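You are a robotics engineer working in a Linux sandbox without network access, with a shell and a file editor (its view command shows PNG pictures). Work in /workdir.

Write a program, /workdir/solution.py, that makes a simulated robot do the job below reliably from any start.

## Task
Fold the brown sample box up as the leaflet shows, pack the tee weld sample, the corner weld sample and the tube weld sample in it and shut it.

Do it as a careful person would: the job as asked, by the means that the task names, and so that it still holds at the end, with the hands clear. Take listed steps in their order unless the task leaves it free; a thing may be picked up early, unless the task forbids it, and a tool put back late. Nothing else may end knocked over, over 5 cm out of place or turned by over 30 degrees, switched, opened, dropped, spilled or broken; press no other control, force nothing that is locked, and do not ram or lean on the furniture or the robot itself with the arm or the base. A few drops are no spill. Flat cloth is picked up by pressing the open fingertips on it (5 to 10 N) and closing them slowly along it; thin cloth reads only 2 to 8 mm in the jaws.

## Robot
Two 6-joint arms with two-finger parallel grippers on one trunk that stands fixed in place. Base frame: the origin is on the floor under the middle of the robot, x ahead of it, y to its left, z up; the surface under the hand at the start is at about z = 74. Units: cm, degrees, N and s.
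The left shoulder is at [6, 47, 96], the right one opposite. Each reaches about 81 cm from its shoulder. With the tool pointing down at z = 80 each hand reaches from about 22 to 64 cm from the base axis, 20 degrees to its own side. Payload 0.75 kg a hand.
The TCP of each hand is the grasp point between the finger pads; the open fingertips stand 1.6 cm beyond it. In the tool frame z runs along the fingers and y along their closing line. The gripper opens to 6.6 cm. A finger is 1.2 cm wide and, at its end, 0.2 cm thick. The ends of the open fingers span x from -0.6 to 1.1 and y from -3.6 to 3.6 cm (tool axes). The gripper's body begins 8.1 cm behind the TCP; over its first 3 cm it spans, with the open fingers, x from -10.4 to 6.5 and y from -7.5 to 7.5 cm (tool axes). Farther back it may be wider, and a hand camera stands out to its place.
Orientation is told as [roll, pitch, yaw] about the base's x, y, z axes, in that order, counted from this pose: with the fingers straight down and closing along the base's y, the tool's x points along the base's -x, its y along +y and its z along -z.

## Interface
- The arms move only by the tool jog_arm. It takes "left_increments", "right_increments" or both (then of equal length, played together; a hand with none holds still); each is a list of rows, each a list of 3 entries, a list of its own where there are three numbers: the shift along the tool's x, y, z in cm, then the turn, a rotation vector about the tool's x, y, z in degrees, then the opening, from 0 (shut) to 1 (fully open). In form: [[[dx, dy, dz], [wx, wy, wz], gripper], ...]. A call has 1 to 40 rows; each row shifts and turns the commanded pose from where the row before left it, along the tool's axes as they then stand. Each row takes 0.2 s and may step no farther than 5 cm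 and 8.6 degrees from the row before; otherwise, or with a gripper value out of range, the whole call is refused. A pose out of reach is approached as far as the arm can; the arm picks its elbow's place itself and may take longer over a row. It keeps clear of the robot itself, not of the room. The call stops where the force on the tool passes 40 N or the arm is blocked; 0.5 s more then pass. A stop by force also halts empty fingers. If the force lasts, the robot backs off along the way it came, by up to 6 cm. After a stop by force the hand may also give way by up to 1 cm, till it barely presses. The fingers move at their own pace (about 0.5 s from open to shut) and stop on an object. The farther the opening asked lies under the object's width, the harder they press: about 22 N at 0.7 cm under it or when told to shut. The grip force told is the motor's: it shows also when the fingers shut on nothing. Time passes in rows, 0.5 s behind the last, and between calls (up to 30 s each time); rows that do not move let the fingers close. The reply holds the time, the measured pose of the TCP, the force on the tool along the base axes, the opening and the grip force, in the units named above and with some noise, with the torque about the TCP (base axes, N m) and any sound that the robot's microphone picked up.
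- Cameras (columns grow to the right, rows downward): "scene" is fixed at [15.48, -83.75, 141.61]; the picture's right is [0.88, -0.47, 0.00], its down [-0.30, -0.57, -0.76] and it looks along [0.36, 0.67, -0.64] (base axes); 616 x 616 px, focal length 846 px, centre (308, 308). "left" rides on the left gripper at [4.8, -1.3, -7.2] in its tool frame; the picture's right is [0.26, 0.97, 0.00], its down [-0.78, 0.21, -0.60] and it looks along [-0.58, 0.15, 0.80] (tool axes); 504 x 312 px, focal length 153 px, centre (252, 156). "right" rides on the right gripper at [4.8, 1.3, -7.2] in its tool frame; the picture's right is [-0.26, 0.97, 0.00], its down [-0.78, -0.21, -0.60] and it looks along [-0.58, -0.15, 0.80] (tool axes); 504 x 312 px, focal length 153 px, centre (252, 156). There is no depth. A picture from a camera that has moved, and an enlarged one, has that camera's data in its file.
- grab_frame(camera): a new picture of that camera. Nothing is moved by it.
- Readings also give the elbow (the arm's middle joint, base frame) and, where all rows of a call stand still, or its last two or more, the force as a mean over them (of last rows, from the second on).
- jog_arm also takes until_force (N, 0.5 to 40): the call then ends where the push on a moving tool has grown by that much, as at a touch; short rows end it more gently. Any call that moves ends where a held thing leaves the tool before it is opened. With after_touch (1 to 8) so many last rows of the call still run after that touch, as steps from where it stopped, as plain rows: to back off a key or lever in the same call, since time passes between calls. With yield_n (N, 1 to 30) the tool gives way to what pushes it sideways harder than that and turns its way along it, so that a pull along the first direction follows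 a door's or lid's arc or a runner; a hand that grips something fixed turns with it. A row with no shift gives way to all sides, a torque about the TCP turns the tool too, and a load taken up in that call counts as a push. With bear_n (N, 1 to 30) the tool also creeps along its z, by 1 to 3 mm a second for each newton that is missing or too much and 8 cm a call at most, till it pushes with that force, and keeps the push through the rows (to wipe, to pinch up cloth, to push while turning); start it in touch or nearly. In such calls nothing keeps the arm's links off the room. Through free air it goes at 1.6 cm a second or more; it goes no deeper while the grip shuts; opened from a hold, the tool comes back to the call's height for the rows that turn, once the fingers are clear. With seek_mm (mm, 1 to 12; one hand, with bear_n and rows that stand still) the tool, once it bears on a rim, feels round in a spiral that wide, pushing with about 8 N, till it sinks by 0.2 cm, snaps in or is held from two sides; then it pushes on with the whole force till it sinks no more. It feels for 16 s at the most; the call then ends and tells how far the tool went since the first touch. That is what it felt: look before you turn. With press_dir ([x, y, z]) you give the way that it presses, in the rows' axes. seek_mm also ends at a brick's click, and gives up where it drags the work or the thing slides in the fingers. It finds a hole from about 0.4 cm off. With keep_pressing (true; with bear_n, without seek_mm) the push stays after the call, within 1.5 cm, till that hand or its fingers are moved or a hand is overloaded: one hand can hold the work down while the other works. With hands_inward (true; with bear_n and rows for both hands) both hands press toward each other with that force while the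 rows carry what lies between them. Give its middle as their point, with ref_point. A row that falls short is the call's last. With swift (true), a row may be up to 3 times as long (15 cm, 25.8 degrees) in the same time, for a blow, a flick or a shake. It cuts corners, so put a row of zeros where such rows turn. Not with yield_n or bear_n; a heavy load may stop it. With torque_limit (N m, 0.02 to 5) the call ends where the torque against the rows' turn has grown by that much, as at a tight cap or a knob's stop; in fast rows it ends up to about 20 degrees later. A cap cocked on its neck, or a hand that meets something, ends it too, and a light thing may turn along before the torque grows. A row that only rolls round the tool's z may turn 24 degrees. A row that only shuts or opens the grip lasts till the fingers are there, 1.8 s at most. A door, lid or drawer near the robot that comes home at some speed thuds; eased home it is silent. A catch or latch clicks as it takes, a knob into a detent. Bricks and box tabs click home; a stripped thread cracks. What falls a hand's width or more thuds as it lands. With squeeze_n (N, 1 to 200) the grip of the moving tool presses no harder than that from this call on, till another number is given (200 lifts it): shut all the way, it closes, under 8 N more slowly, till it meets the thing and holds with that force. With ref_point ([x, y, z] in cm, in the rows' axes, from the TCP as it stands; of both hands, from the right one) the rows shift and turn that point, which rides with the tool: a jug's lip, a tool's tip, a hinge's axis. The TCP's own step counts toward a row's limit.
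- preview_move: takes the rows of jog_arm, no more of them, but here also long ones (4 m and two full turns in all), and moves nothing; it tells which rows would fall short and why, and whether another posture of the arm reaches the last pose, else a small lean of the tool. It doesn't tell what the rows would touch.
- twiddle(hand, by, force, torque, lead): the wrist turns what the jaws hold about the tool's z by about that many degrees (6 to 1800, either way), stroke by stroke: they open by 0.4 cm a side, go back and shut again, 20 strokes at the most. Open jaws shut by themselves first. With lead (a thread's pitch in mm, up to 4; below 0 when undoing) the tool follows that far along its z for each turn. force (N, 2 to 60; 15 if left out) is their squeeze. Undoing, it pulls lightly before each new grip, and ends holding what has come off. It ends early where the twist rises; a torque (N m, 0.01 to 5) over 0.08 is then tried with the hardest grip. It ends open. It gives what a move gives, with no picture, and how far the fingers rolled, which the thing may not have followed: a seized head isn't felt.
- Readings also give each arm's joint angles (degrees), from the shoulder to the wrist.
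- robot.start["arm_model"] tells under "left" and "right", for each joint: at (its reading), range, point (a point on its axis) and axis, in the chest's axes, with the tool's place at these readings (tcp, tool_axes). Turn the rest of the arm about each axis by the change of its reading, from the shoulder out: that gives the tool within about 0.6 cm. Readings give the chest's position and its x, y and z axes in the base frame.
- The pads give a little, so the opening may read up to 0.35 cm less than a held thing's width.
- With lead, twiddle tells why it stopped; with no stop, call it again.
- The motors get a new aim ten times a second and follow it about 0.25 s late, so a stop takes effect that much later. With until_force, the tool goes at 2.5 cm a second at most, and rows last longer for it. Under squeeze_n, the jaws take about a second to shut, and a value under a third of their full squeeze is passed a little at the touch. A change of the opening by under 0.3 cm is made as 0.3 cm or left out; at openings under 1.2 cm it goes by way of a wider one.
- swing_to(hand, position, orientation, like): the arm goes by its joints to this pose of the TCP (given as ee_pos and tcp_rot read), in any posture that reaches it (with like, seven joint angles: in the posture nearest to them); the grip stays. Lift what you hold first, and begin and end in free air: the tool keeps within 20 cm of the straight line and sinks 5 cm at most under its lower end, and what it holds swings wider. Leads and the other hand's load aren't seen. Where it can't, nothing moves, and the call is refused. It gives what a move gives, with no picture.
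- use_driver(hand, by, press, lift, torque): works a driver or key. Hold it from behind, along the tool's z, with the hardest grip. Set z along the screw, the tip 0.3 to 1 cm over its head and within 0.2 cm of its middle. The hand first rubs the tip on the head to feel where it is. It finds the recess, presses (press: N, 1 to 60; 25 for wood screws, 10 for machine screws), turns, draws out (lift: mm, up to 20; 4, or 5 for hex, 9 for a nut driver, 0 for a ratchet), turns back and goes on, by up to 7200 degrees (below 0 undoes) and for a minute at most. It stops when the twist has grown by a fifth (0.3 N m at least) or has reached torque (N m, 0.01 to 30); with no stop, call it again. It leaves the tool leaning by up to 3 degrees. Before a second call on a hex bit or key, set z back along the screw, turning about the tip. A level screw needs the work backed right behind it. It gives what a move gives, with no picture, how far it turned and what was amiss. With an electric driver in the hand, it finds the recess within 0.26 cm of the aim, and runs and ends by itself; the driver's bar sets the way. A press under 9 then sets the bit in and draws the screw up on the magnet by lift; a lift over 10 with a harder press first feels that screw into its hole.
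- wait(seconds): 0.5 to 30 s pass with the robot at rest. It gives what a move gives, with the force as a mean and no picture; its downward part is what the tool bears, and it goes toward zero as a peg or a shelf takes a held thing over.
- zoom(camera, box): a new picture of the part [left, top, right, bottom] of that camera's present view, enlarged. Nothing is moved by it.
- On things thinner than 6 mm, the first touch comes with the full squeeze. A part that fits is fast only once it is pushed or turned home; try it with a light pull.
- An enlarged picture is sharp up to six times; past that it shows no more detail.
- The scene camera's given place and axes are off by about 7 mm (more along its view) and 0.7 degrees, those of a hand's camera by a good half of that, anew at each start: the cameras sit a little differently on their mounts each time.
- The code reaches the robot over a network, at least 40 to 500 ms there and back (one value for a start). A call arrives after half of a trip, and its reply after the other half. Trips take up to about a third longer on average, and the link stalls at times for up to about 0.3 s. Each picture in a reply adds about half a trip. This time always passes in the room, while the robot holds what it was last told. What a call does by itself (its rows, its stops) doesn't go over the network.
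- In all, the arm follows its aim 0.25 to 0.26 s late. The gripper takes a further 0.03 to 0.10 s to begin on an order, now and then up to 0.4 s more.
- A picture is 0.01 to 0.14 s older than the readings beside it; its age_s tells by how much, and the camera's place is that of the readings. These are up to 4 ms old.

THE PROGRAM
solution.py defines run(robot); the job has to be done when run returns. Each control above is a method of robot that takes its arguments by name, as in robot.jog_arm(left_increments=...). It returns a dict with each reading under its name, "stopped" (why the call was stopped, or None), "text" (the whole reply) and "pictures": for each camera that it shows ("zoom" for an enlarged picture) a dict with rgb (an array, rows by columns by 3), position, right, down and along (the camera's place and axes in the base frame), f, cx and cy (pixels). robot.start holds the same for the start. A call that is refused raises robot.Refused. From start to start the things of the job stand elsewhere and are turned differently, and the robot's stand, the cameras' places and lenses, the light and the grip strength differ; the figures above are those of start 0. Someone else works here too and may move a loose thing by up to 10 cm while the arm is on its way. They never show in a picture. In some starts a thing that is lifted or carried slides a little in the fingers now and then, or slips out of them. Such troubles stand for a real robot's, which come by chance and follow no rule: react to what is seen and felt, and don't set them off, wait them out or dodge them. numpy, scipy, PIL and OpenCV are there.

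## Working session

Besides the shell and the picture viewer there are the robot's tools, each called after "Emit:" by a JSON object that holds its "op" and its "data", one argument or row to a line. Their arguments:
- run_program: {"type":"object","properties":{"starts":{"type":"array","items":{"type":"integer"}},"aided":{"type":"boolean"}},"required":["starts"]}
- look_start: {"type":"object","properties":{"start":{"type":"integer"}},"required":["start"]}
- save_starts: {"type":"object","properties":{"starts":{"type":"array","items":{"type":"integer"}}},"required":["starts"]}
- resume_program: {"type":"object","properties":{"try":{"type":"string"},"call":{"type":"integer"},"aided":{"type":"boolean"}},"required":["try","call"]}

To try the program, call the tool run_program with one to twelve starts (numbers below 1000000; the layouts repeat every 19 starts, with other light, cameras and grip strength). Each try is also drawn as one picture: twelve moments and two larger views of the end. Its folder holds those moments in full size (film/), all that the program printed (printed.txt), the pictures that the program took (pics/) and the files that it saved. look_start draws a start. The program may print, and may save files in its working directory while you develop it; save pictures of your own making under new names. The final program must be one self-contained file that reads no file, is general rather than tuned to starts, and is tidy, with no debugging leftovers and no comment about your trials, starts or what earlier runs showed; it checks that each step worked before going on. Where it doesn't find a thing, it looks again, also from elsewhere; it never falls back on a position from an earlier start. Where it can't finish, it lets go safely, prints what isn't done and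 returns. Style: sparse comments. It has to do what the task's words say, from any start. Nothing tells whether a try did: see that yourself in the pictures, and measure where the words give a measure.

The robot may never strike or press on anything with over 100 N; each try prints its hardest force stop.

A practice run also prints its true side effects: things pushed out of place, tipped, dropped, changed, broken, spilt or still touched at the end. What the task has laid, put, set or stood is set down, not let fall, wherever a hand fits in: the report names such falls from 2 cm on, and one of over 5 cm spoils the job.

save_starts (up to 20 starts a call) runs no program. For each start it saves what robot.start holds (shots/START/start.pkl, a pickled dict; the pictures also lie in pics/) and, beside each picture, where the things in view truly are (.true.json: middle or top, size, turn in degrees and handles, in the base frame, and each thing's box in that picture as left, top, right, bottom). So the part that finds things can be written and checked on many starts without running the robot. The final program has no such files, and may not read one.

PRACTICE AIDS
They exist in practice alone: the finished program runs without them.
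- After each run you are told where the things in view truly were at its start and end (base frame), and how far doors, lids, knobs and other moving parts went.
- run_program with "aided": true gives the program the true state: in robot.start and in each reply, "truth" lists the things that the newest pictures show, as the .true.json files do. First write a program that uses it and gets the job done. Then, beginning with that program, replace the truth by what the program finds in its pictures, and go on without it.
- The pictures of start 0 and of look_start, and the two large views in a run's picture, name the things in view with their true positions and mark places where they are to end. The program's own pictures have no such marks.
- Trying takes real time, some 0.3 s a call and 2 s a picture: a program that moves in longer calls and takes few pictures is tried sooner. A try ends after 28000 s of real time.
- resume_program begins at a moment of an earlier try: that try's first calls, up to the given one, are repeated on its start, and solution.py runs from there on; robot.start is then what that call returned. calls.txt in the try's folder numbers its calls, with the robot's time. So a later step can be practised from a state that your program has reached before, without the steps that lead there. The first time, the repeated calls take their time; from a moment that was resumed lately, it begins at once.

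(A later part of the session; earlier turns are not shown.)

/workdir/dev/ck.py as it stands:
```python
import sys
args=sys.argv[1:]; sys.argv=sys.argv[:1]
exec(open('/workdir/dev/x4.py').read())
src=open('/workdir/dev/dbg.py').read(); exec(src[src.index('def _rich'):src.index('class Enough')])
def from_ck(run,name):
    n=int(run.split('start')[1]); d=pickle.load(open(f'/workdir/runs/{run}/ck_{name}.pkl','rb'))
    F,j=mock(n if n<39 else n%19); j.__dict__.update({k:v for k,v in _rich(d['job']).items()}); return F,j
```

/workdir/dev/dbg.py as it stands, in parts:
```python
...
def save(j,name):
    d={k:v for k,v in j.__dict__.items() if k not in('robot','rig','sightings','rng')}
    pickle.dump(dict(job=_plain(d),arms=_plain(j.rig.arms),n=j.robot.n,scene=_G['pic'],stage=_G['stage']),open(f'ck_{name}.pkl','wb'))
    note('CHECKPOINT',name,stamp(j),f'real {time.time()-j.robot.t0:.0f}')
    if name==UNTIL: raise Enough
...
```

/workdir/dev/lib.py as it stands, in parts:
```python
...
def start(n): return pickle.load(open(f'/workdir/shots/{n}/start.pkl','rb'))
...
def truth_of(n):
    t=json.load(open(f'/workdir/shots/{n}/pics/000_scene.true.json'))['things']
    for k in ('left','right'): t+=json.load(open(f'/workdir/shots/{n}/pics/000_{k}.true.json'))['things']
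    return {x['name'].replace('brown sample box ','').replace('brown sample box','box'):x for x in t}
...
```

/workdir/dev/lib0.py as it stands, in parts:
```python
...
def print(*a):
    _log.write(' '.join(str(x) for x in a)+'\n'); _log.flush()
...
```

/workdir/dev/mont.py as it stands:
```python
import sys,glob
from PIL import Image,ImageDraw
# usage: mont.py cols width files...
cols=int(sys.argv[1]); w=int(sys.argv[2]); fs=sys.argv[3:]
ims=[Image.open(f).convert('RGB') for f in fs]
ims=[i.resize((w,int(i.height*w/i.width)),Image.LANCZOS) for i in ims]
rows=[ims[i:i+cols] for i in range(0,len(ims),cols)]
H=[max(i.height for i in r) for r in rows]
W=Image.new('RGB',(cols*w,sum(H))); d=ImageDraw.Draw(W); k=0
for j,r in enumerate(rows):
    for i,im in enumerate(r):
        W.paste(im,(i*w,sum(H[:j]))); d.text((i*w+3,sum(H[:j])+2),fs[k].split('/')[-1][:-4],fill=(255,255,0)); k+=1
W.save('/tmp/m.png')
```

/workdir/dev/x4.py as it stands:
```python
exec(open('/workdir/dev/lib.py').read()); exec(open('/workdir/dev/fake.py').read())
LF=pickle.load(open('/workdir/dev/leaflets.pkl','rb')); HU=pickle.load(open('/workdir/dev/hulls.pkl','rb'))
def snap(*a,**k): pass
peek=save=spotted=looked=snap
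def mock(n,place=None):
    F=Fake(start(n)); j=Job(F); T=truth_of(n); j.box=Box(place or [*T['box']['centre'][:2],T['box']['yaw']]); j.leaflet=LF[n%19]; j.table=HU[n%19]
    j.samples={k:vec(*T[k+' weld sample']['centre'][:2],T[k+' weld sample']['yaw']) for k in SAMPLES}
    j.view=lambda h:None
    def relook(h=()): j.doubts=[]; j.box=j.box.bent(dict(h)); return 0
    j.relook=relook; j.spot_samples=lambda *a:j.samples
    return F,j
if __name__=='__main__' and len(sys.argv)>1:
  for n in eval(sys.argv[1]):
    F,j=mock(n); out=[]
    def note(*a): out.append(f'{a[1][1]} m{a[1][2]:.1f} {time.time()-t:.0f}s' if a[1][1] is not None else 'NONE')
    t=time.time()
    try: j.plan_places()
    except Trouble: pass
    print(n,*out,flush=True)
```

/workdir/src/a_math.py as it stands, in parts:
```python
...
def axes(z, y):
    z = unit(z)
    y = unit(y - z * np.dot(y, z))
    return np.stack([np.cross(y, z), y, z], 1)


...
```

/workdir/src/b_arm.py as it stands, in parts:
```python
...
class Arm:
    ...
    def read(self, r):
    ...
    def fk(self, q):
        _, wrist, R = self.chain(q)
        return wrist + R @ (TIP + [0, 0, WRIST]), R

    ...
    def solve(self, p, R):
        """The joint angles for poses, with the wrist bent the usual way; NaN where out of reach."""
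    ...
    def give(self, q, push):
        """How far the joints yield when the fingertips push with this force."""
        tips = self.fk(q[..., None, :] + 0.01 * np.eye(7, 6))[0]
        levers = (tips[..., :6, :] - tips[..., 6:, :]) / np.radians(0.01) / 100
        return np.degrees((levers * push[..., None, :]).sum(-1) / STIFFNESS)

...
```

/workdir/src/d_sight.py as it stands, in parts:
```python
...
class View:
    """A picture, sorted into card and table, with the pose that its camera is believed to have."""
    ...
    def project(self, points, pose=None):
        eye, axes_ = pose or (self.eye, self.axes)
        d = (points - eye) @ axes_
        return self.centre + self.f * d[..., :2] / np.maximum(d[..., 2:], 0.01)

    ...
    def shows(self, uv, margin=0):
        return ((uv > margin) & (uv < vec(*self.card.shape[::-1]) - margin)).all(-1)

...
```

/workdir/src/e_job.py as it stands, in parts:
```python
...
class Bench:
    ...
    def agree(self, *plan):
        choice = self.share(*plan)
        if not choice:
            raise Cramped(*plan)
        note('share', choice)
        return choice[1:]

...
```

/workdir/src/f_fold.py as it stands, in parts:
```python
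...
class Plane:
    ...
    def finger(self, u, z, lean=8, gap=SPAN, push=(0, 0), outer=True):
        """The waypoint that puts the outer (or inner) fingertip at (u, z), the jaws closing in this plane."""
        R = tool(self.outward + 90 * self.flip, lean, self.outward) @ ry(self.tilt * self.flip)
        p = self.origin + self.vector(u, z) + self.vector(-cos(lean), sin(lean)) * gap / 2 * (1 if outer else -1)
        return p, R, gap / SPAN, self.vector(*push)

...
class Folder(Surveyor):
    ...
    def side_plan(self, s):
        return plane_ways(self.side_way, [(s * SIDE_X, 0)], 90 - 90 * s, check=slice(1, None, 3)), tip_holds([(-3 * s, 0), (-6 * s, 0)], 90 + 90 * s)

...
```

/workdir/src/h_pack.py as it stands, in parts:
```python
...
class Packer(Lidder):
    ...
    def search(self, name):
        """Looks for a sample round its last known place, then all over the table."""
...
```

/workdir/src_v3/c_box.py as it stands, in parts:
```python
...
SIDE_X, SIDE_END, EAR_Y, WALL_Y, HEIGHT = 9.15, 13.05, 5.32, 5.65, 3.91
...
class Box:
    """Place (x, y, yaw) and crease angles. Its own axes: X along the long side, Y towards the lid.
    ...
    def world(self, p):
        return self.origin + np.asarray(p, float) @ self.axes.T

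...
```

```bash
cd /workdir && for s in 24 37 36 30; do echo == $s; python3 - $s <<'E'
import re,sys
L=open(f'/workdir/runs/090_start{sys.argv[1]}/log.txt').read().split('\n'); last=None; n=0
for l in L:
    if l.startswith('STEP') or l.startswith('drag') or l.startswith('TROUBLE'): tag=l[:22] if not l.startswith('drag') else 'drag'
    if 'fold_front' in l: break
    if l.startswith('share') and 'Plane' not in l and 'lock' in tag: print('RIGHT_SIDES',end=' ')
    g=lambda k:(re.search(r' %s=-?\d+/(-?\d+)'%k,l) or [0,None])[1]
    if ('look' in l or 'snap' in l) and g('ls') and g('rs'):
        v=(g('ls'),g('rs'))
        if v!=last and n<34: print(re.search(r't=(\d+)',l)[1],tag.replace('STEP ','')[:11],'/'.join(v),end='; '); n+=1
        last=v
print()
E
done
```

```text
== 24
250 fold a side 37/89; 252 fold a side 14/89; 264 fold a side 159/89; 284 fold a side 90/89; 313 fold an ear 92/89; 317 fold an ear 84/89; 329 fold an ear 87/89; 333 fold an ear 84/89; 352 fold an ear 84/90; 356 fold an ear 84/84; 376 fold an ear 84/88; 381 fold an ear 84/82; 461 raise the f 83/82; 475 lock the fr 73/74; 495 drag 73/73; RIGHT_SIDES 606 lock the fr 91/90; 629 lock the fr 91/91; 632 lock the fr 91/90; RIGHT_SIDES 710 lock the fr 91/91; 730 lock the fr 91/90; RIGHT_SIDES RIGHT_SIDES 
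== 37
226 fold a side 34/87; 227 fold a side 11/87; 236 fold a side 152/87; 255 fold a side 91/87; 262 fold an ear 91/86; 275 fold an ear 92/86; 279 fold an ear 90/86; 288 fold an ear 91/86; 292 fold an ear 87/86; 310 fold an ear 87/90; 313 fold an ear 87/88; 332 fold an ear 87/90; 336 fold an ear 87/83; 372 raise the f 83/83; 382 raise the f 82/82; 385 raise the f 81/82; 390 lock the fr 82/82; 401 lock the fr 73/77; 404 lock the fr 77/76; 419 drag 78/78; RIGHT_SIDES 598 lock the fr 92/89; 615 TROUBLE loc 91/88; RIGHT_SIDES 672 lock the fr 92/89; 687 lock the fr 92/91; 690 lock the fr 92/92; 699 TROUBLE loc 92/89; RIGHT_SIDES 748 lock the fr 91/88; 
== 36
172 fold a side 47/89; 174 fold a side 19/89; 185 fold a side 159/89; 205 fold a side 89/89; 226 fold an ear 94/89; 230 fold an ear 88/89; 252 fold an ear 86/89; 264 fold an ear 88/89; 268 fold an ear 84/89; 287 fold an ear 84/90; 291 fold an ear 84/86; 303 fold an ear 84/89; 307 fold an ear 84/83; 404 lock the fr 77/80; 407 lock the fr 82/82; 407 TROUBLE loc 83/83; 415 TROUBLE in  86/86; RIGHT_SIDES 494 lock the fr 89/90; RIGHT_SIDES 595 lock the fr 91/90; 598 lock the fr 92/91; 623 lock the fr 89/90; RIGHT_SIDES 630 lock the fr 41/90; 
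== 30
187 fold a side 33/92; 189 fold a side 11/92; 198 fold a side 150/92; 217 fold a side 94/92; 235 fold an ear 91/92; 239 fold an ear 88/92; 249 fold an ear 86/92; 253 fold an ear 89/92; 270 fold an ear 89/89; 274 fold an ear 89/84; 285 fold an ear 89/89; 289 fold an ear 89/86; 388 lock the fr 89/85; 390 lock the fr 92/92; 
```

```bash
cd /workdir && P=runs/090_start29/pics; ls $P | grep zoom | tr '\n' ' '; sed -n 114,121p runs/090_start29/calls.txt; python3 dev/mont.py 3 500 $(ls $P/*zoom.png | sed -n '3p;4p;5p') $(ls $P/*_left.png | tail -2) runs/090_start29/film/$(ls runs/090_start29/film | sed -n 8p)
```

```text
108_zoom.json 108_zoom.png 120_zoom.json 120_zoom.png 138_zoom.json 138_zoom.png 155_zoom.json 155_zoom.png 172_zoom.json 172_zoom.png 189_zoom.json 189_zoom.png 206_zoom.json 206_zoom.png 223_zoom.json 223_zoom.png 231_zoom.json 231_zoom.png 114 198.1 s grab_frame
115 199.7 s jog_arm
116 202.0 s jog_arm
117 203.3 s jog_arm
118 204.8 s jog_arm
119 206.3 s jog_arm
120 206.5 s zoom
121 209.0 s jog_arm
```

View /tmp/m.png

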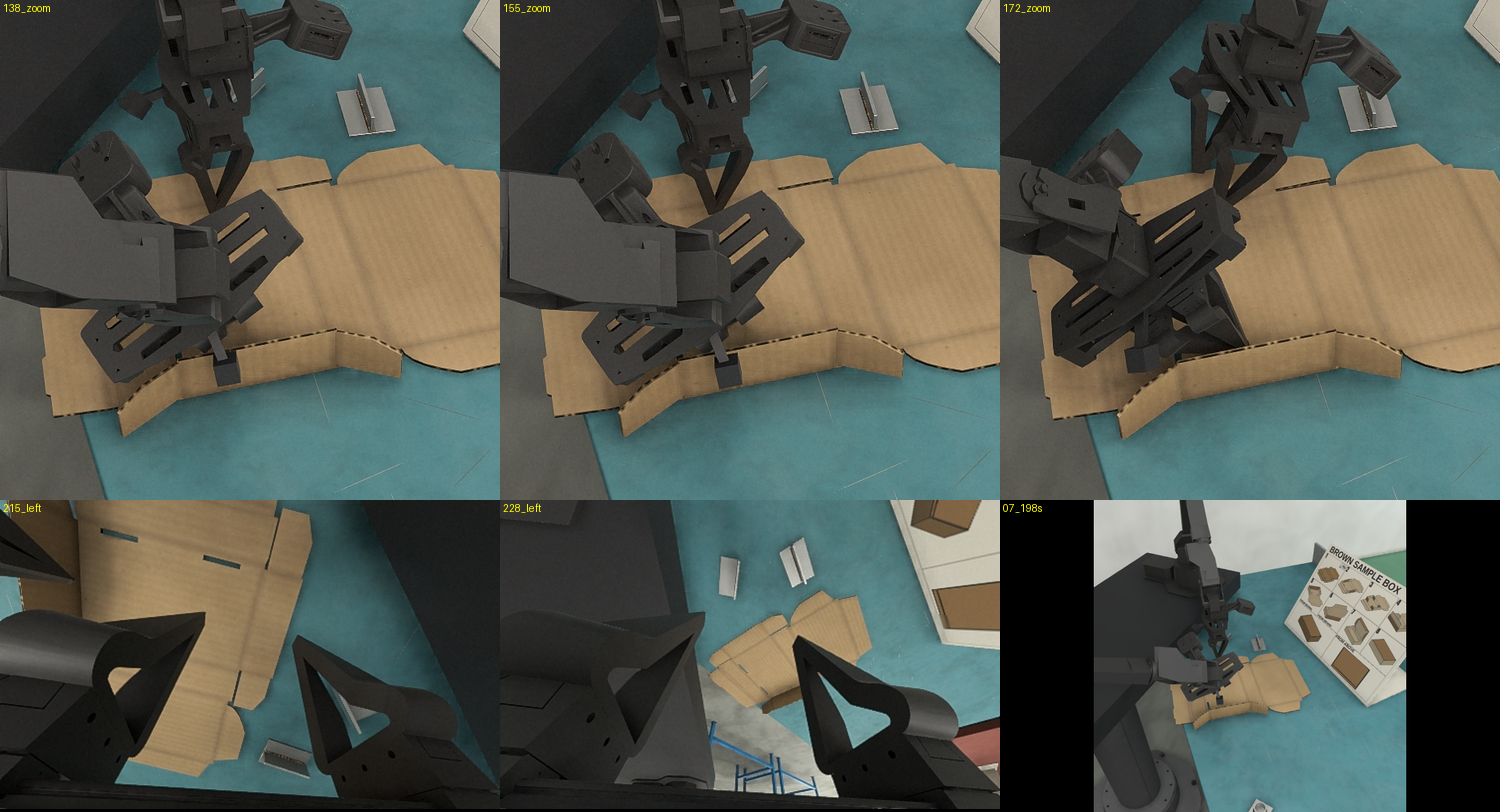

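```bash
cd /workdir && cat > dev/z4.py <<'E'
exec(open('/workdir/dev/ck.py').read())
for run,s in (('090_start29',-1),('090_start29',1),('090_start30',-1),('090_start30',1),('090_start33',-1),('090_start37',-1)):
    F,j=from_ck(run,'prepare'); hand,kind,grip=j.agree(*j.side_plan(s)); arm=j.rig[hand]; p,R,g,_=kind[0].finger(HEIGHT+.4,0)
    q=arm.solve(j.box.world(p),j.box.axes@R)
    C=np.array([arm.fk(q+arm.give(q,f))[0]-arm.fk(q)[0] for f in np.eye(3)])*10
    J=np.array([(arm.fk(q+0.01*e)[0]-arm.fk(q)[0])/np.radians(.01)/100 for e in np.eye(6)])
    print(run,s,hand,kind,q.round(),'mm/N zz %.2f'%C[2,2],'stuck %.2f'%(1/np.linalg.inv(C)[2,2]), C.diagonal().round(1))
E
python3 dev/z4.py 2>&1 | grep -v ^share; grep -h "^table" runs/090_*/log.txt | tr '\n' ';' | cut -c1-1500
```

```text
090_start29 -1 left (Plane(np.float64(-9.15), 1, 0),) [-49.  22. 127.  -1.  23. -87.] mm/N zz 0.65 stuck 0.35 [3.1 2.9 0.6]
090_start29 1 right (Plane(np.float64(9.15), -1, 20),) [55. 55. 63.  3. 41. 16.] mm/N zz 2.12 stuck 0.94 [8.  4.8 2.1]
090_start30 -1 left (Plane(np.float64(-9.15), 1, 0),) [ -62.   41.   88.    3.   43. -110.] mm/N zz 1.29 stuck 0.77 [6.7 3.5 1.3]
090_start30 1 right (Plane(np.float64(9.15), -1, 10),) [ 39.  43.  84.  13.  44. -14.] mm/N zz 1.41 stuck 0.82 [4.9 5.7 1.4]
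090_start33 -1 left (Plane(np.float64(-9.15), 1, 0),) [ -61.   42.   87.    3.   44. -106.] mm/N zz 1.32 stuck 0.79 [6.8 3.6 1.3]
090_start37 -1 left (Plane(np.float64(-9.15), -1, 0),) [-51.  39.  91.  -3.  42. 104.] mm/N zz 1.24 stuck 0.74 [5.6 4.3 1.2]
table -0.0 0.5 edge [4.11 0.04];table 0.0 0.5 edge [3.96 0.03];table 0.09 0.5 edge [3.96 0.09];table -0.03 0.5 edge [ 8.32 -0.04];table -0.02 0.5 edge [ 8.23 -0.05];table -0.17 0.9 edge [ 4.19 -0.17];table 0.02 0.5 edge [4.05 0.02];table -0.13 0.5 edge [ 8.29 -0.15];table 0.13 0.5 edge [4.17 0.13];table 0.03 0.5 edge [4.17 0.03];table 0.31 0.5 edge [4.04 0.28];table -0.07 0.5 edge [ 8.18 -0.09];table 0.03 0.5 edge [4.14 0.02];table -0.0 0.5 edge [ 3.75 -0.01];table 0.18 0.5 edge [3.84 0.16];table 0.07 0.5 edge [3.94 0.05];table 0.08 0.5 edge [3.9  0.05];table -0.03 0.5 edge [ 8.11 -0.05];table -0.07 0.5 edge [ 4.02 -0.07];table -0.09 0.5 edge [ 3.86 -0.08];table 0.04 0.5 edge [3.95 0.02];table 0.17 0.5 edge [8.18 0.16];table -0.09 0.5 edge [ 8.37 -0.1 ];table 0.04 0.5 edge [8.36 0.02];table -0.0 0.5 edge [3.99 0.01];table -0.01 0.5 edge [3.82 0.02];table 0.03 0.5 edge [3.78 0.03];table 0.01 0.5 edge [ 8.3  -0.02];table -0.18 0.9 edge [ 4.02 -0.05];table 0.03 0.5 edge [4.06 0.02];table -0.0 0.5 edge [8.34 0.  ];table -0.0 0.5 edge [ 8.06 -0.04];table -0.18 0.9 edge [ 3.96 -0.13];table 0.0 0.5 edge [4.14 0.03];table 0.07 0.5 edge [8.42 0.06];
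```

```bash
cd /workdir && cat dev/lib.py | head -30; cat > dev/z5.py <<'E'
exec(open('/workdir/dev/lib.py').read())
import json,glob
from PIL import Image
def load(f):
    d=json.load(open(f[:-4]+'.json')); d=d.get('camera',d) if isinstance(d.get('camera'),dict) else d
    return d
fs=sys.argv[1:]; out=[]
for i,f in enumerate(fs):
    rgb=np.array(Image.open(f).convert('RGB')); v=View(dict(rgb=rgb,f=1,cx=0,cy=0,position=[0,0,0],right=[1,0,0],down=[0,1,0],along=[0,0,1]))
    im=rgb//3; im[v.card]=(255,160,0); im[v.table]=(0,120,255); Image.fromarray(im).save(f'/tmp/k{i}.png'); out+=[f,f'/tmp/k{i}.png']
    print(f,np.median(rgb[v.card],0),np.median(rgb[v.table],0))
import os; os.system('python3 /workdir/dev/mont.py 4 400 '+' '.join(out))
E
python3 dev/z5.py runs/090_start35/pics/153_scene.png runs/090_start26/pics/$(ls runs/090_start26/pics | grep scene.png | tail -3 | head -1) runs/090_start26/pics/$(ls runs/090_start26/pics | grep left.png | tail -1) runs/090_start26/pics/$(ls runs/090_start26/pics | grep right.png | tail -1)
```

```text
import sys,os,glob,pickle,json
def note(*a): print(*a)
for _f in sorted(glob.glob('/workdir/src/*.py')): exec(compile(open(_f).read().replace('angle > 155','angle > 955'),_f,'exec'))
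np.set_printoptions(precision=2,suppress=True,linewidth=200)
def start(n): return pickle.load(open(f'/workdir/shots/{n}/start.pkl','rb'))
def newest(): return max(glob.glob('/workdir/runs/*'),key=os.path.getmtime)
import time
def truth_of(n):
    t=json.load(open(f'/workdir/shots/{n}/pics/000_scene.true.json'))['things']
    for k in ('left','right'): t+=json.load(open(f'/workdir/shots/{n}/pics/000_{k}.true.json'))['things']
    return {x['name'].replace('brown sample box ','').replace('brown sample box','box'):x for x in t}
def draw(v,box,k=1):
    im=cv2.resize(v.rgb.astype(np.uint8),None,fx=k,fy=k,interpolation=cv2.INTER_CUBIC)
    i,f,uv,n,_=v.outline(box.frames()); off,ok=v.edges(uv,n,2)
    for u,o,g in zip(uv,off,ok): cv2.circle(im,(int(u[0]*k),int(u[1]*k)),1,(0,255,0) if g and abs(o)<1.2 else (255,0,0),-1)
    return im
def sheet(ims,cols,w=None,path='/tmp/m.png'):
    if w: ims=[cv2.resize(i,(w,int(i.shape[0]*w/i.shape[1])),interpolation=cv2.INTER_AREA) for i in ims]
    H=max(i.shape[0] for i in ims);W=max(i.shape[1] for i in ims); out=np.zeros((H*((len(ims)+cols-1)//cols),W*cols,3),np.uint8)
    for k,i in enumerate(ims): out[k//cols*H:k//cols*H+i.shape[0],k%cols*W:k%cols*W+i.shape[1]]=i
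    cv2.imwrite(path,out[...,::-1])
runs/090_start35/pics/153_scene.png [139. 106.  93.] [ 73. 125. 137.]
runs/090_start26/pics/326_scene.png [153. 102.  85.] [ 84. 127. 131.]
runs/090_start26/pics/335_left.png [167. 139. 102.] [ 83. 126. 130.]
runs/090_start26/pics/336_right.png [138. 110.  83.] [ 83. 123. 127.]
```

View /tmp/m.png

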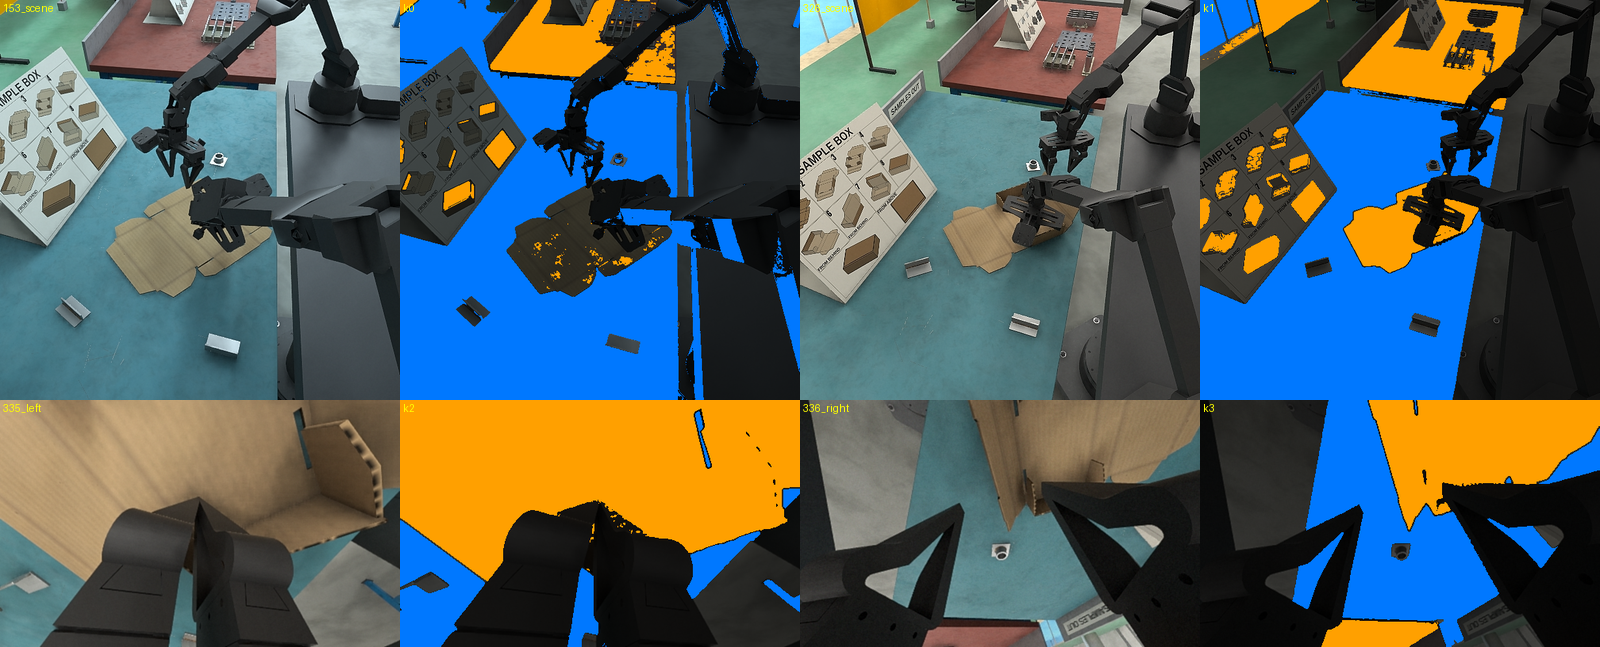

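Emit:
{"op": "save_starts", "data": {
  "starts": [100,101,102,103,104,105,106,107,108,109,110,111,112,113,114,115,116,117,118,119]
}}

```text
shots/100: start.pkl, pics/000_scene.true.json, pics/000_right.true.json, pics/000_left.true.json
shots/101: start.pkl, pics/000_scene.true.json, pics/000_right.true.json, pics/000_left.true.json
shots/102: start.pkl, pics/000_scene.true.json, pics/000_right.true.json, pics/000_left.true.json
shots/103: start.pkl, pics/000_scene.true.json, pics/000_right.true.json, pics/000_left.true.json
shots/104: start.pkl, pics/000_scene.true.json, pics/000_right.true.json, pics/000_left.true.json
shots/105: start.pkl, pics/000_scene.true.json, pics/000_right.true.json, pics/000_left.true.json
shots/106: start.pkl, pics/000_scene.true.json, pics/000_right.true.json, pics/000_left.true.json
shots/107: start.pkl, pics/000_scene.true.json, pics/000_right.true.json, pics/000_left.true.json
shots/108: start.pkl, pics/000_scene.true.json, pics/000_right.true.json, pics/000_left.true.json
shots/109: start.pkl, pics/000_scene.true.json, pics/000_right.true.json, pics/000_left.true.json
shots/110: start.pkl, pics/000_scene.true.json, pics/000_right.true.json, pics/000_left.true.json
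shots/111: start.pkl, pics/000_scene.true.json, pics/000_right.true.json, pics/000_left.true.json
shots/112: start.pkl, pics/000_scene.true.json, pics/000_right.true.json, pics/000_left.true.json
shots/113: start.pkl, pics/000_scene.true.json, pics/000_right.true.json, pics/000_left.true.json
shots/114: start.pkl, pics/000_scene.true.json, pics/000_right.true.json, pics/000_left.true.json
shots/115: start.pkl, pics/000_scene.true.json, pics/000_right.true.json, pics/000_left.true.json
shots/116: start.pkl, pics/000_scene.true.json, pics/000_right.true.json, pics/000_left.true.json
shots/117: start.pkl, pics/000_scene.true.json, pics/000_right.true.json, pics/000_left.true.json
shots/118: start.pkl, pics/000_scene.true.json, pics/000_right.true.json, pics/000_left.true.json
shots/119: start.pkl, pics/000_scene.true.json, pics/000_right.true.json, pics/000_left.true.json
```

Emit:
{"op": "save_starts", "data": {
  "starts": [120,121,122,123,124,125,126,127,128,129,130,131,132,133,134,135,136,137,138,139]
}}

```text
shots/120: start.pkl, pics/000_scene.true.json, pics/000_right.true.json, pics/000_left.true.json
shots/121: start.pkl, pics/000_scene.true.json, pics/000_right.true.json, pics/000_left.true.json
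shots/122: start.pkl, pics/000_scene.true.json, pics/000_right.true.json, pics/000_left.true.json
shots/123: start.pkl, pics/000_scene.true.json, pics/000_right.true.json, pics/000_left.true.json
shots/124: start.pkl, pics/000_scene.true.json, pics/000_right.true.json, pics/000_left.true.json
shots/125: start.pkl, pics/000_scene.true.json, pics/000_right.true.json, pics/000_left.true.json
shots/126: start.pkl, pics/000_scene.true.json, pics/000_right.true.json, pics/000_left.true.json
shots/127: start.pkl, pics/000_scene.true.json, pics/000_right.true.json, pics/000_left.true.json
shots/128: start.pkl, pics/000_scene.true.json, pics/000_right.true.json, pics/000_left.true.json
shots/129: start.pkl, pics/000_scene.true.json, pics/000_right.true.json, pics/000_left.true.json
shots/130: start.pkl, pics/000_scene.true.json, pics/000_right.true.json, pics/000_left.true.json
shots/131: start.pkl, pics/000_scene.true.json, pics/000_right.true.json, pics/000_left.true.json
shots/132: start.pkl, pics/000_scene.true.json, pics/000_right.true.json, pics/000_left.true.json
shots/133: start.pkl, pics/000_scene.true.json, pics/000_right.true.json, pics/000_left.true.json
shots/134: start.pkl, pics/000_scene.true.json, pics/000_right.true.json, pics/000_left.true.json
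shots/135: start.pkl, pics/000_scene.true.json, pics/000_right.true.json, pics/000_left.true.json
shots/136: start.pkl, pics/000_scene.true.json, pics/000_right.true.json, pics/000_left.true.json
shots/137: start.pkl, pics/000_scene.true.json, pics/000_right.true.json, pics/000_left.true.json
shots/138: start.pkl, pics/000_scene.true.json, pics/000_right.true.json, pics/000_left.true.json
shots/139: start.pkl, pics/000_scene.true.json, pics/000_right.true.json, pics/000_left.true.json
```

Emit:
{"op": "save_starts", "data": {
  "starts": [140,141,142,143,144,145,146,147,148,149,150,151,152,153,154,155,156,157,158,159]
}}

```text
shots/140: start.pkl, pics/000_scene.true.json, pics/000_right.true.json, pics/000_left.true.json
shots/141: start.pkl, pics/000_scene.true.json, pics/000_right.true.json, pics/000_left.true.json
shots/142: start.pkl, pics/000_scene.true.json, pics/000_right.true.json, pics/000_left.true.json
shots/143: start.pkl, pics/000_scene.true.json, pics/000_right.true.json, pics/000_left.true.json
shots/144: start.pkl, pics/000_scene.true.json, pics/000_right.true.json, pics/000_left.true.json
shots/145: start.pkl, pics/000_scene.true.json, pics/000_right.true.json, pics/000_left.true.json
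shots/146: start.pkl, pics/000_scene.true.json, pics/000_right.true.json, pics/000_left.true.json
shots/147: start.pkl, pics/000_scene.true.json, pics/000_right.true.json, pics/000_left.true.json
shots/148: start.pkl, pics/000_scene.true.json, pics/000_right.true.json, pics/000_left.true.json
shots/149: start.pkl, pics/000_scene.true.json, pics/000_right.true.json, pics/000_left.true.json
shots/150: start.pkl, pics/000_scene.true.json, pics/000_right.true.json, pics/000_left.true.json
shots/151: start.pkl, pics/000_scene.true.json, pics/000_right.true.json, pics/000_left.true.json
shots/152: start.pkl, pics/000_scene.true.json, pics/000_right.true.json, pics/000_left.true.json
shots/153: start.pkl, pics/000_scene.true.json, pics/000_right.true.json, pics/000_left.true.json
shots/154: start.pkl, pics/000_scene.true.json, pics/000_right.true.json, pics/000_left.true.json
shots/155: start.pkl, pics/000_scene.true.json, pics/000_right.true.json, pics/000_left.true.json
shots/156: start.pkl, pics/000_scene.true.json, pics/000_right.true.json, pics/000_left.true.json
shots/157: start.pkl, pics/000_scene.true.json, pics/000_right.true.json, pics/000_left.true.json
shots/158: start.pkl, pics/000_scene.true.json, pics/000_right.true.json, pics/000_left.true.json
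shots/159: start.pkl, pics/000_scene.true.json, pics/000_right.true.json, pics/000_left.true.json
```

```bash
cd /workdir && cat > dev/z6.py <<'E'
exec(open('/workdir/dev/lib.py').read())
import matplotlib; matplotlib.use('Agg'); import matplotlib.pyplot as plt
rows=[]
for n in sorted(map(int,os.listdir('/workdir/shots'))):
    s=start(n); T=truth_of(n)
    if 'box' not in T: continue
    box=Box([*T['box']['centre'][:2],T['box']['yaw']])
    for cam in ('scene','left','right'):
        v=View(s['pictures'][cam]); rgb=cv2.GaussianBlur(s['pictures'][cam]['rgb'].astype(np.float32),(0,0),1)
        def at(P):
            uv=v.project(box.world(P)); ok=v.shows(uv,3)&(((box.world(P)-v.eye)@v.axes[:,2])>1); c=rgb[uv[ok,1].astype(int),uv[ok,0].astype(int)]; return c
        c=at(np.array([(x,y,0.3) for x in np.arange(-7,7,.5) for y in np.arange(-10,18,.5)])); c=c[(c.sum(1)>200)&(c[:,0]>c[:,2]*1.1)]
        t=at(np.array([(x,y,0) for x in np.arange(-25,25,1) for y in np.arange(-20,30,1)])); t=t[(t.sum(1)>150)&(t[:,2]>t[:,0]*1.2)&(t[:,1]>t[:,0]*1.2)]
        if len(c)>50 and len(t)>100: rows.append((n,cam,np.median(c,0),np.median(t,0)))
C=np.array([r[2] for r in rows]); Tt=np.array([r[3] for r in rows]); lc=np.log(C[:,[0,2]]/C[:,1:2]); lt=np.log(Tt[:,[0,2]]/Tt[:,1:2])
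print(len(rows),'card',lc.mean(0),lc.std(0),lc.min(0),lc.max(0),'table',lt.mean(0),lt.std(0),lt.min(0),lt.max(0),'diff sd',(lc-lt).std(0)); print(np.percentile(C.sum(1),[0,5,50,95,100]),np.percentile(Tt.sum(1),[0,5,50,95,100]))
f,a=plt.subplots(1,2,figsize=(13,6)); col=['rgb'[('scene','left','right').index(r[1])] for r in rows]
a[0].scatter(*lc.T,c=col,s=8); a[0].scatter(*lt.T,c=col,s=8); a[0].grid(); a[1].scatter(*(lc-lt).T,c=[r[0]%19 for r in rows],s=8,cmap='tab20'); a[1].grid(); plt.savefig('/tmp/m.png',dpi=80)
E
python3 dev/z6.py
```

```text
Traceback (most recent call last):
  File "/workdir/dev/z6.py", line 2, in <module>
    import matplotlib; matplotlib.use('Agg'); import matplotlib.pyplot as plt
    ^^^^^^^^^^^^^^^^^
ModuleNotFoundError: No module named 'matplotlib'
```

View /tmp/m.png

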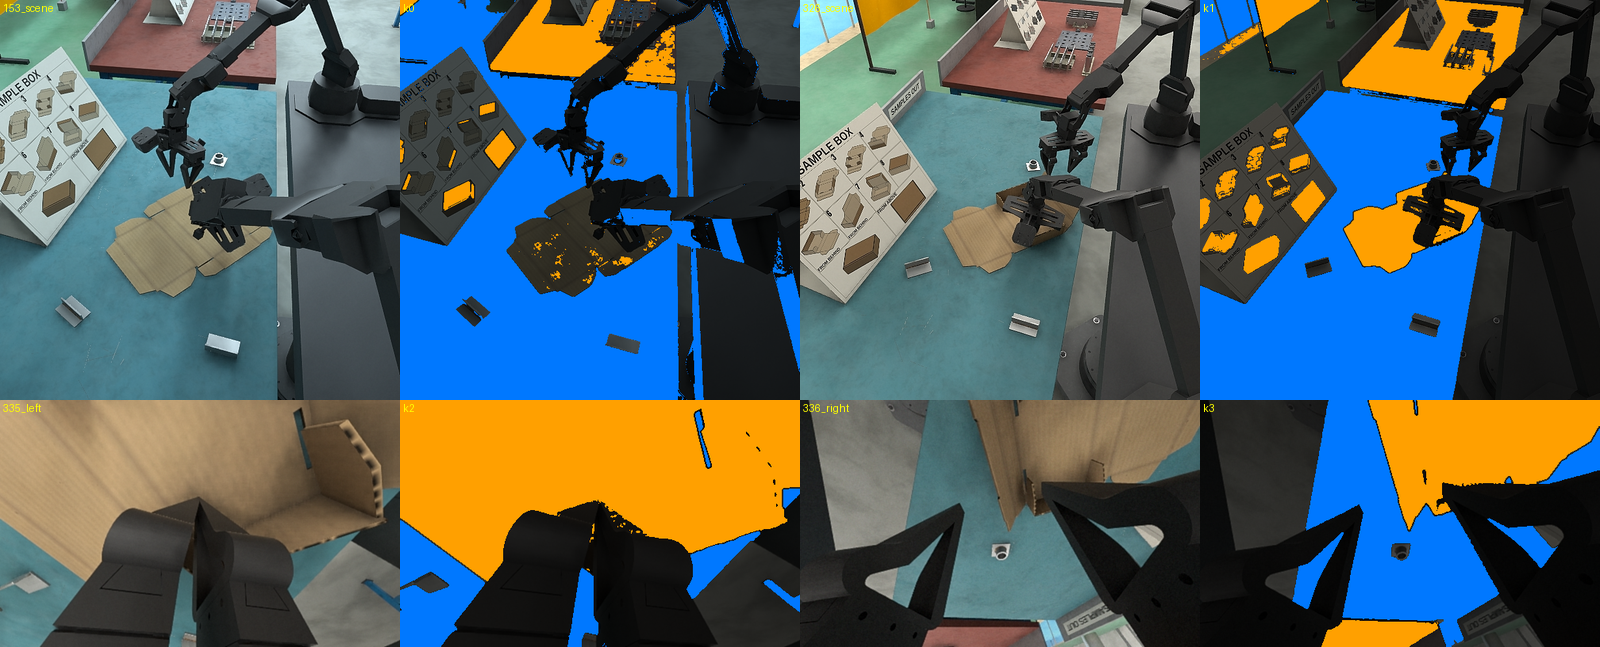

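```bash
cd /workdir && sed -i '/matplotlib/d; /^f,a=plt/,$d' dev/z6.py && cat >> dev/z6.py <<'E'
im=np.full((600,1000,3),255,np.uint8); P=lambda x,y:(int(600+x*700),int(250-y*700))
cv2.line(im,P(-1,0),P(1,0),(0,0,0)); cv2.line(im,P(0,-1),P(0,1),(0,0,0))
for r,a,b in zip(rows,lc,lt):
    c=[(0,0,255),(0,160,0),(255,0,0)][('scene','left','right').index(r[1])]
    cv2.circle(im,P(*a),2,c,-1); cv2.circle(im,P(*b),2,c,-1); cv2.circle(im,P(*(a-b+lt.mean(0)+(0,.55))),2,c,-1)
cv2.imwrite('/tmp/m.png',im); print(np.polyfit(lt[:,0],lc[:,0],1),np.polyfit(lt[:,1],lc[:,1],1))
E
python3 dev/z6.py
```

```text
297 card [ 0.16 -0.3 ] [0.03 0.04] [ 0.05 -0.4 ] [ 0.24 -0.2 ] table [-0.42  0.03] [0.04 0.03] [-0.57 -0.06] [-0.32  0.13] diff sd [0.02 0.01]
[321.56 365.96 424.14 523.12 645.74] [236.2  287.2  341.88 425.37 530.47]
[0.63 0.43] [ 1.03 -0.33]
```

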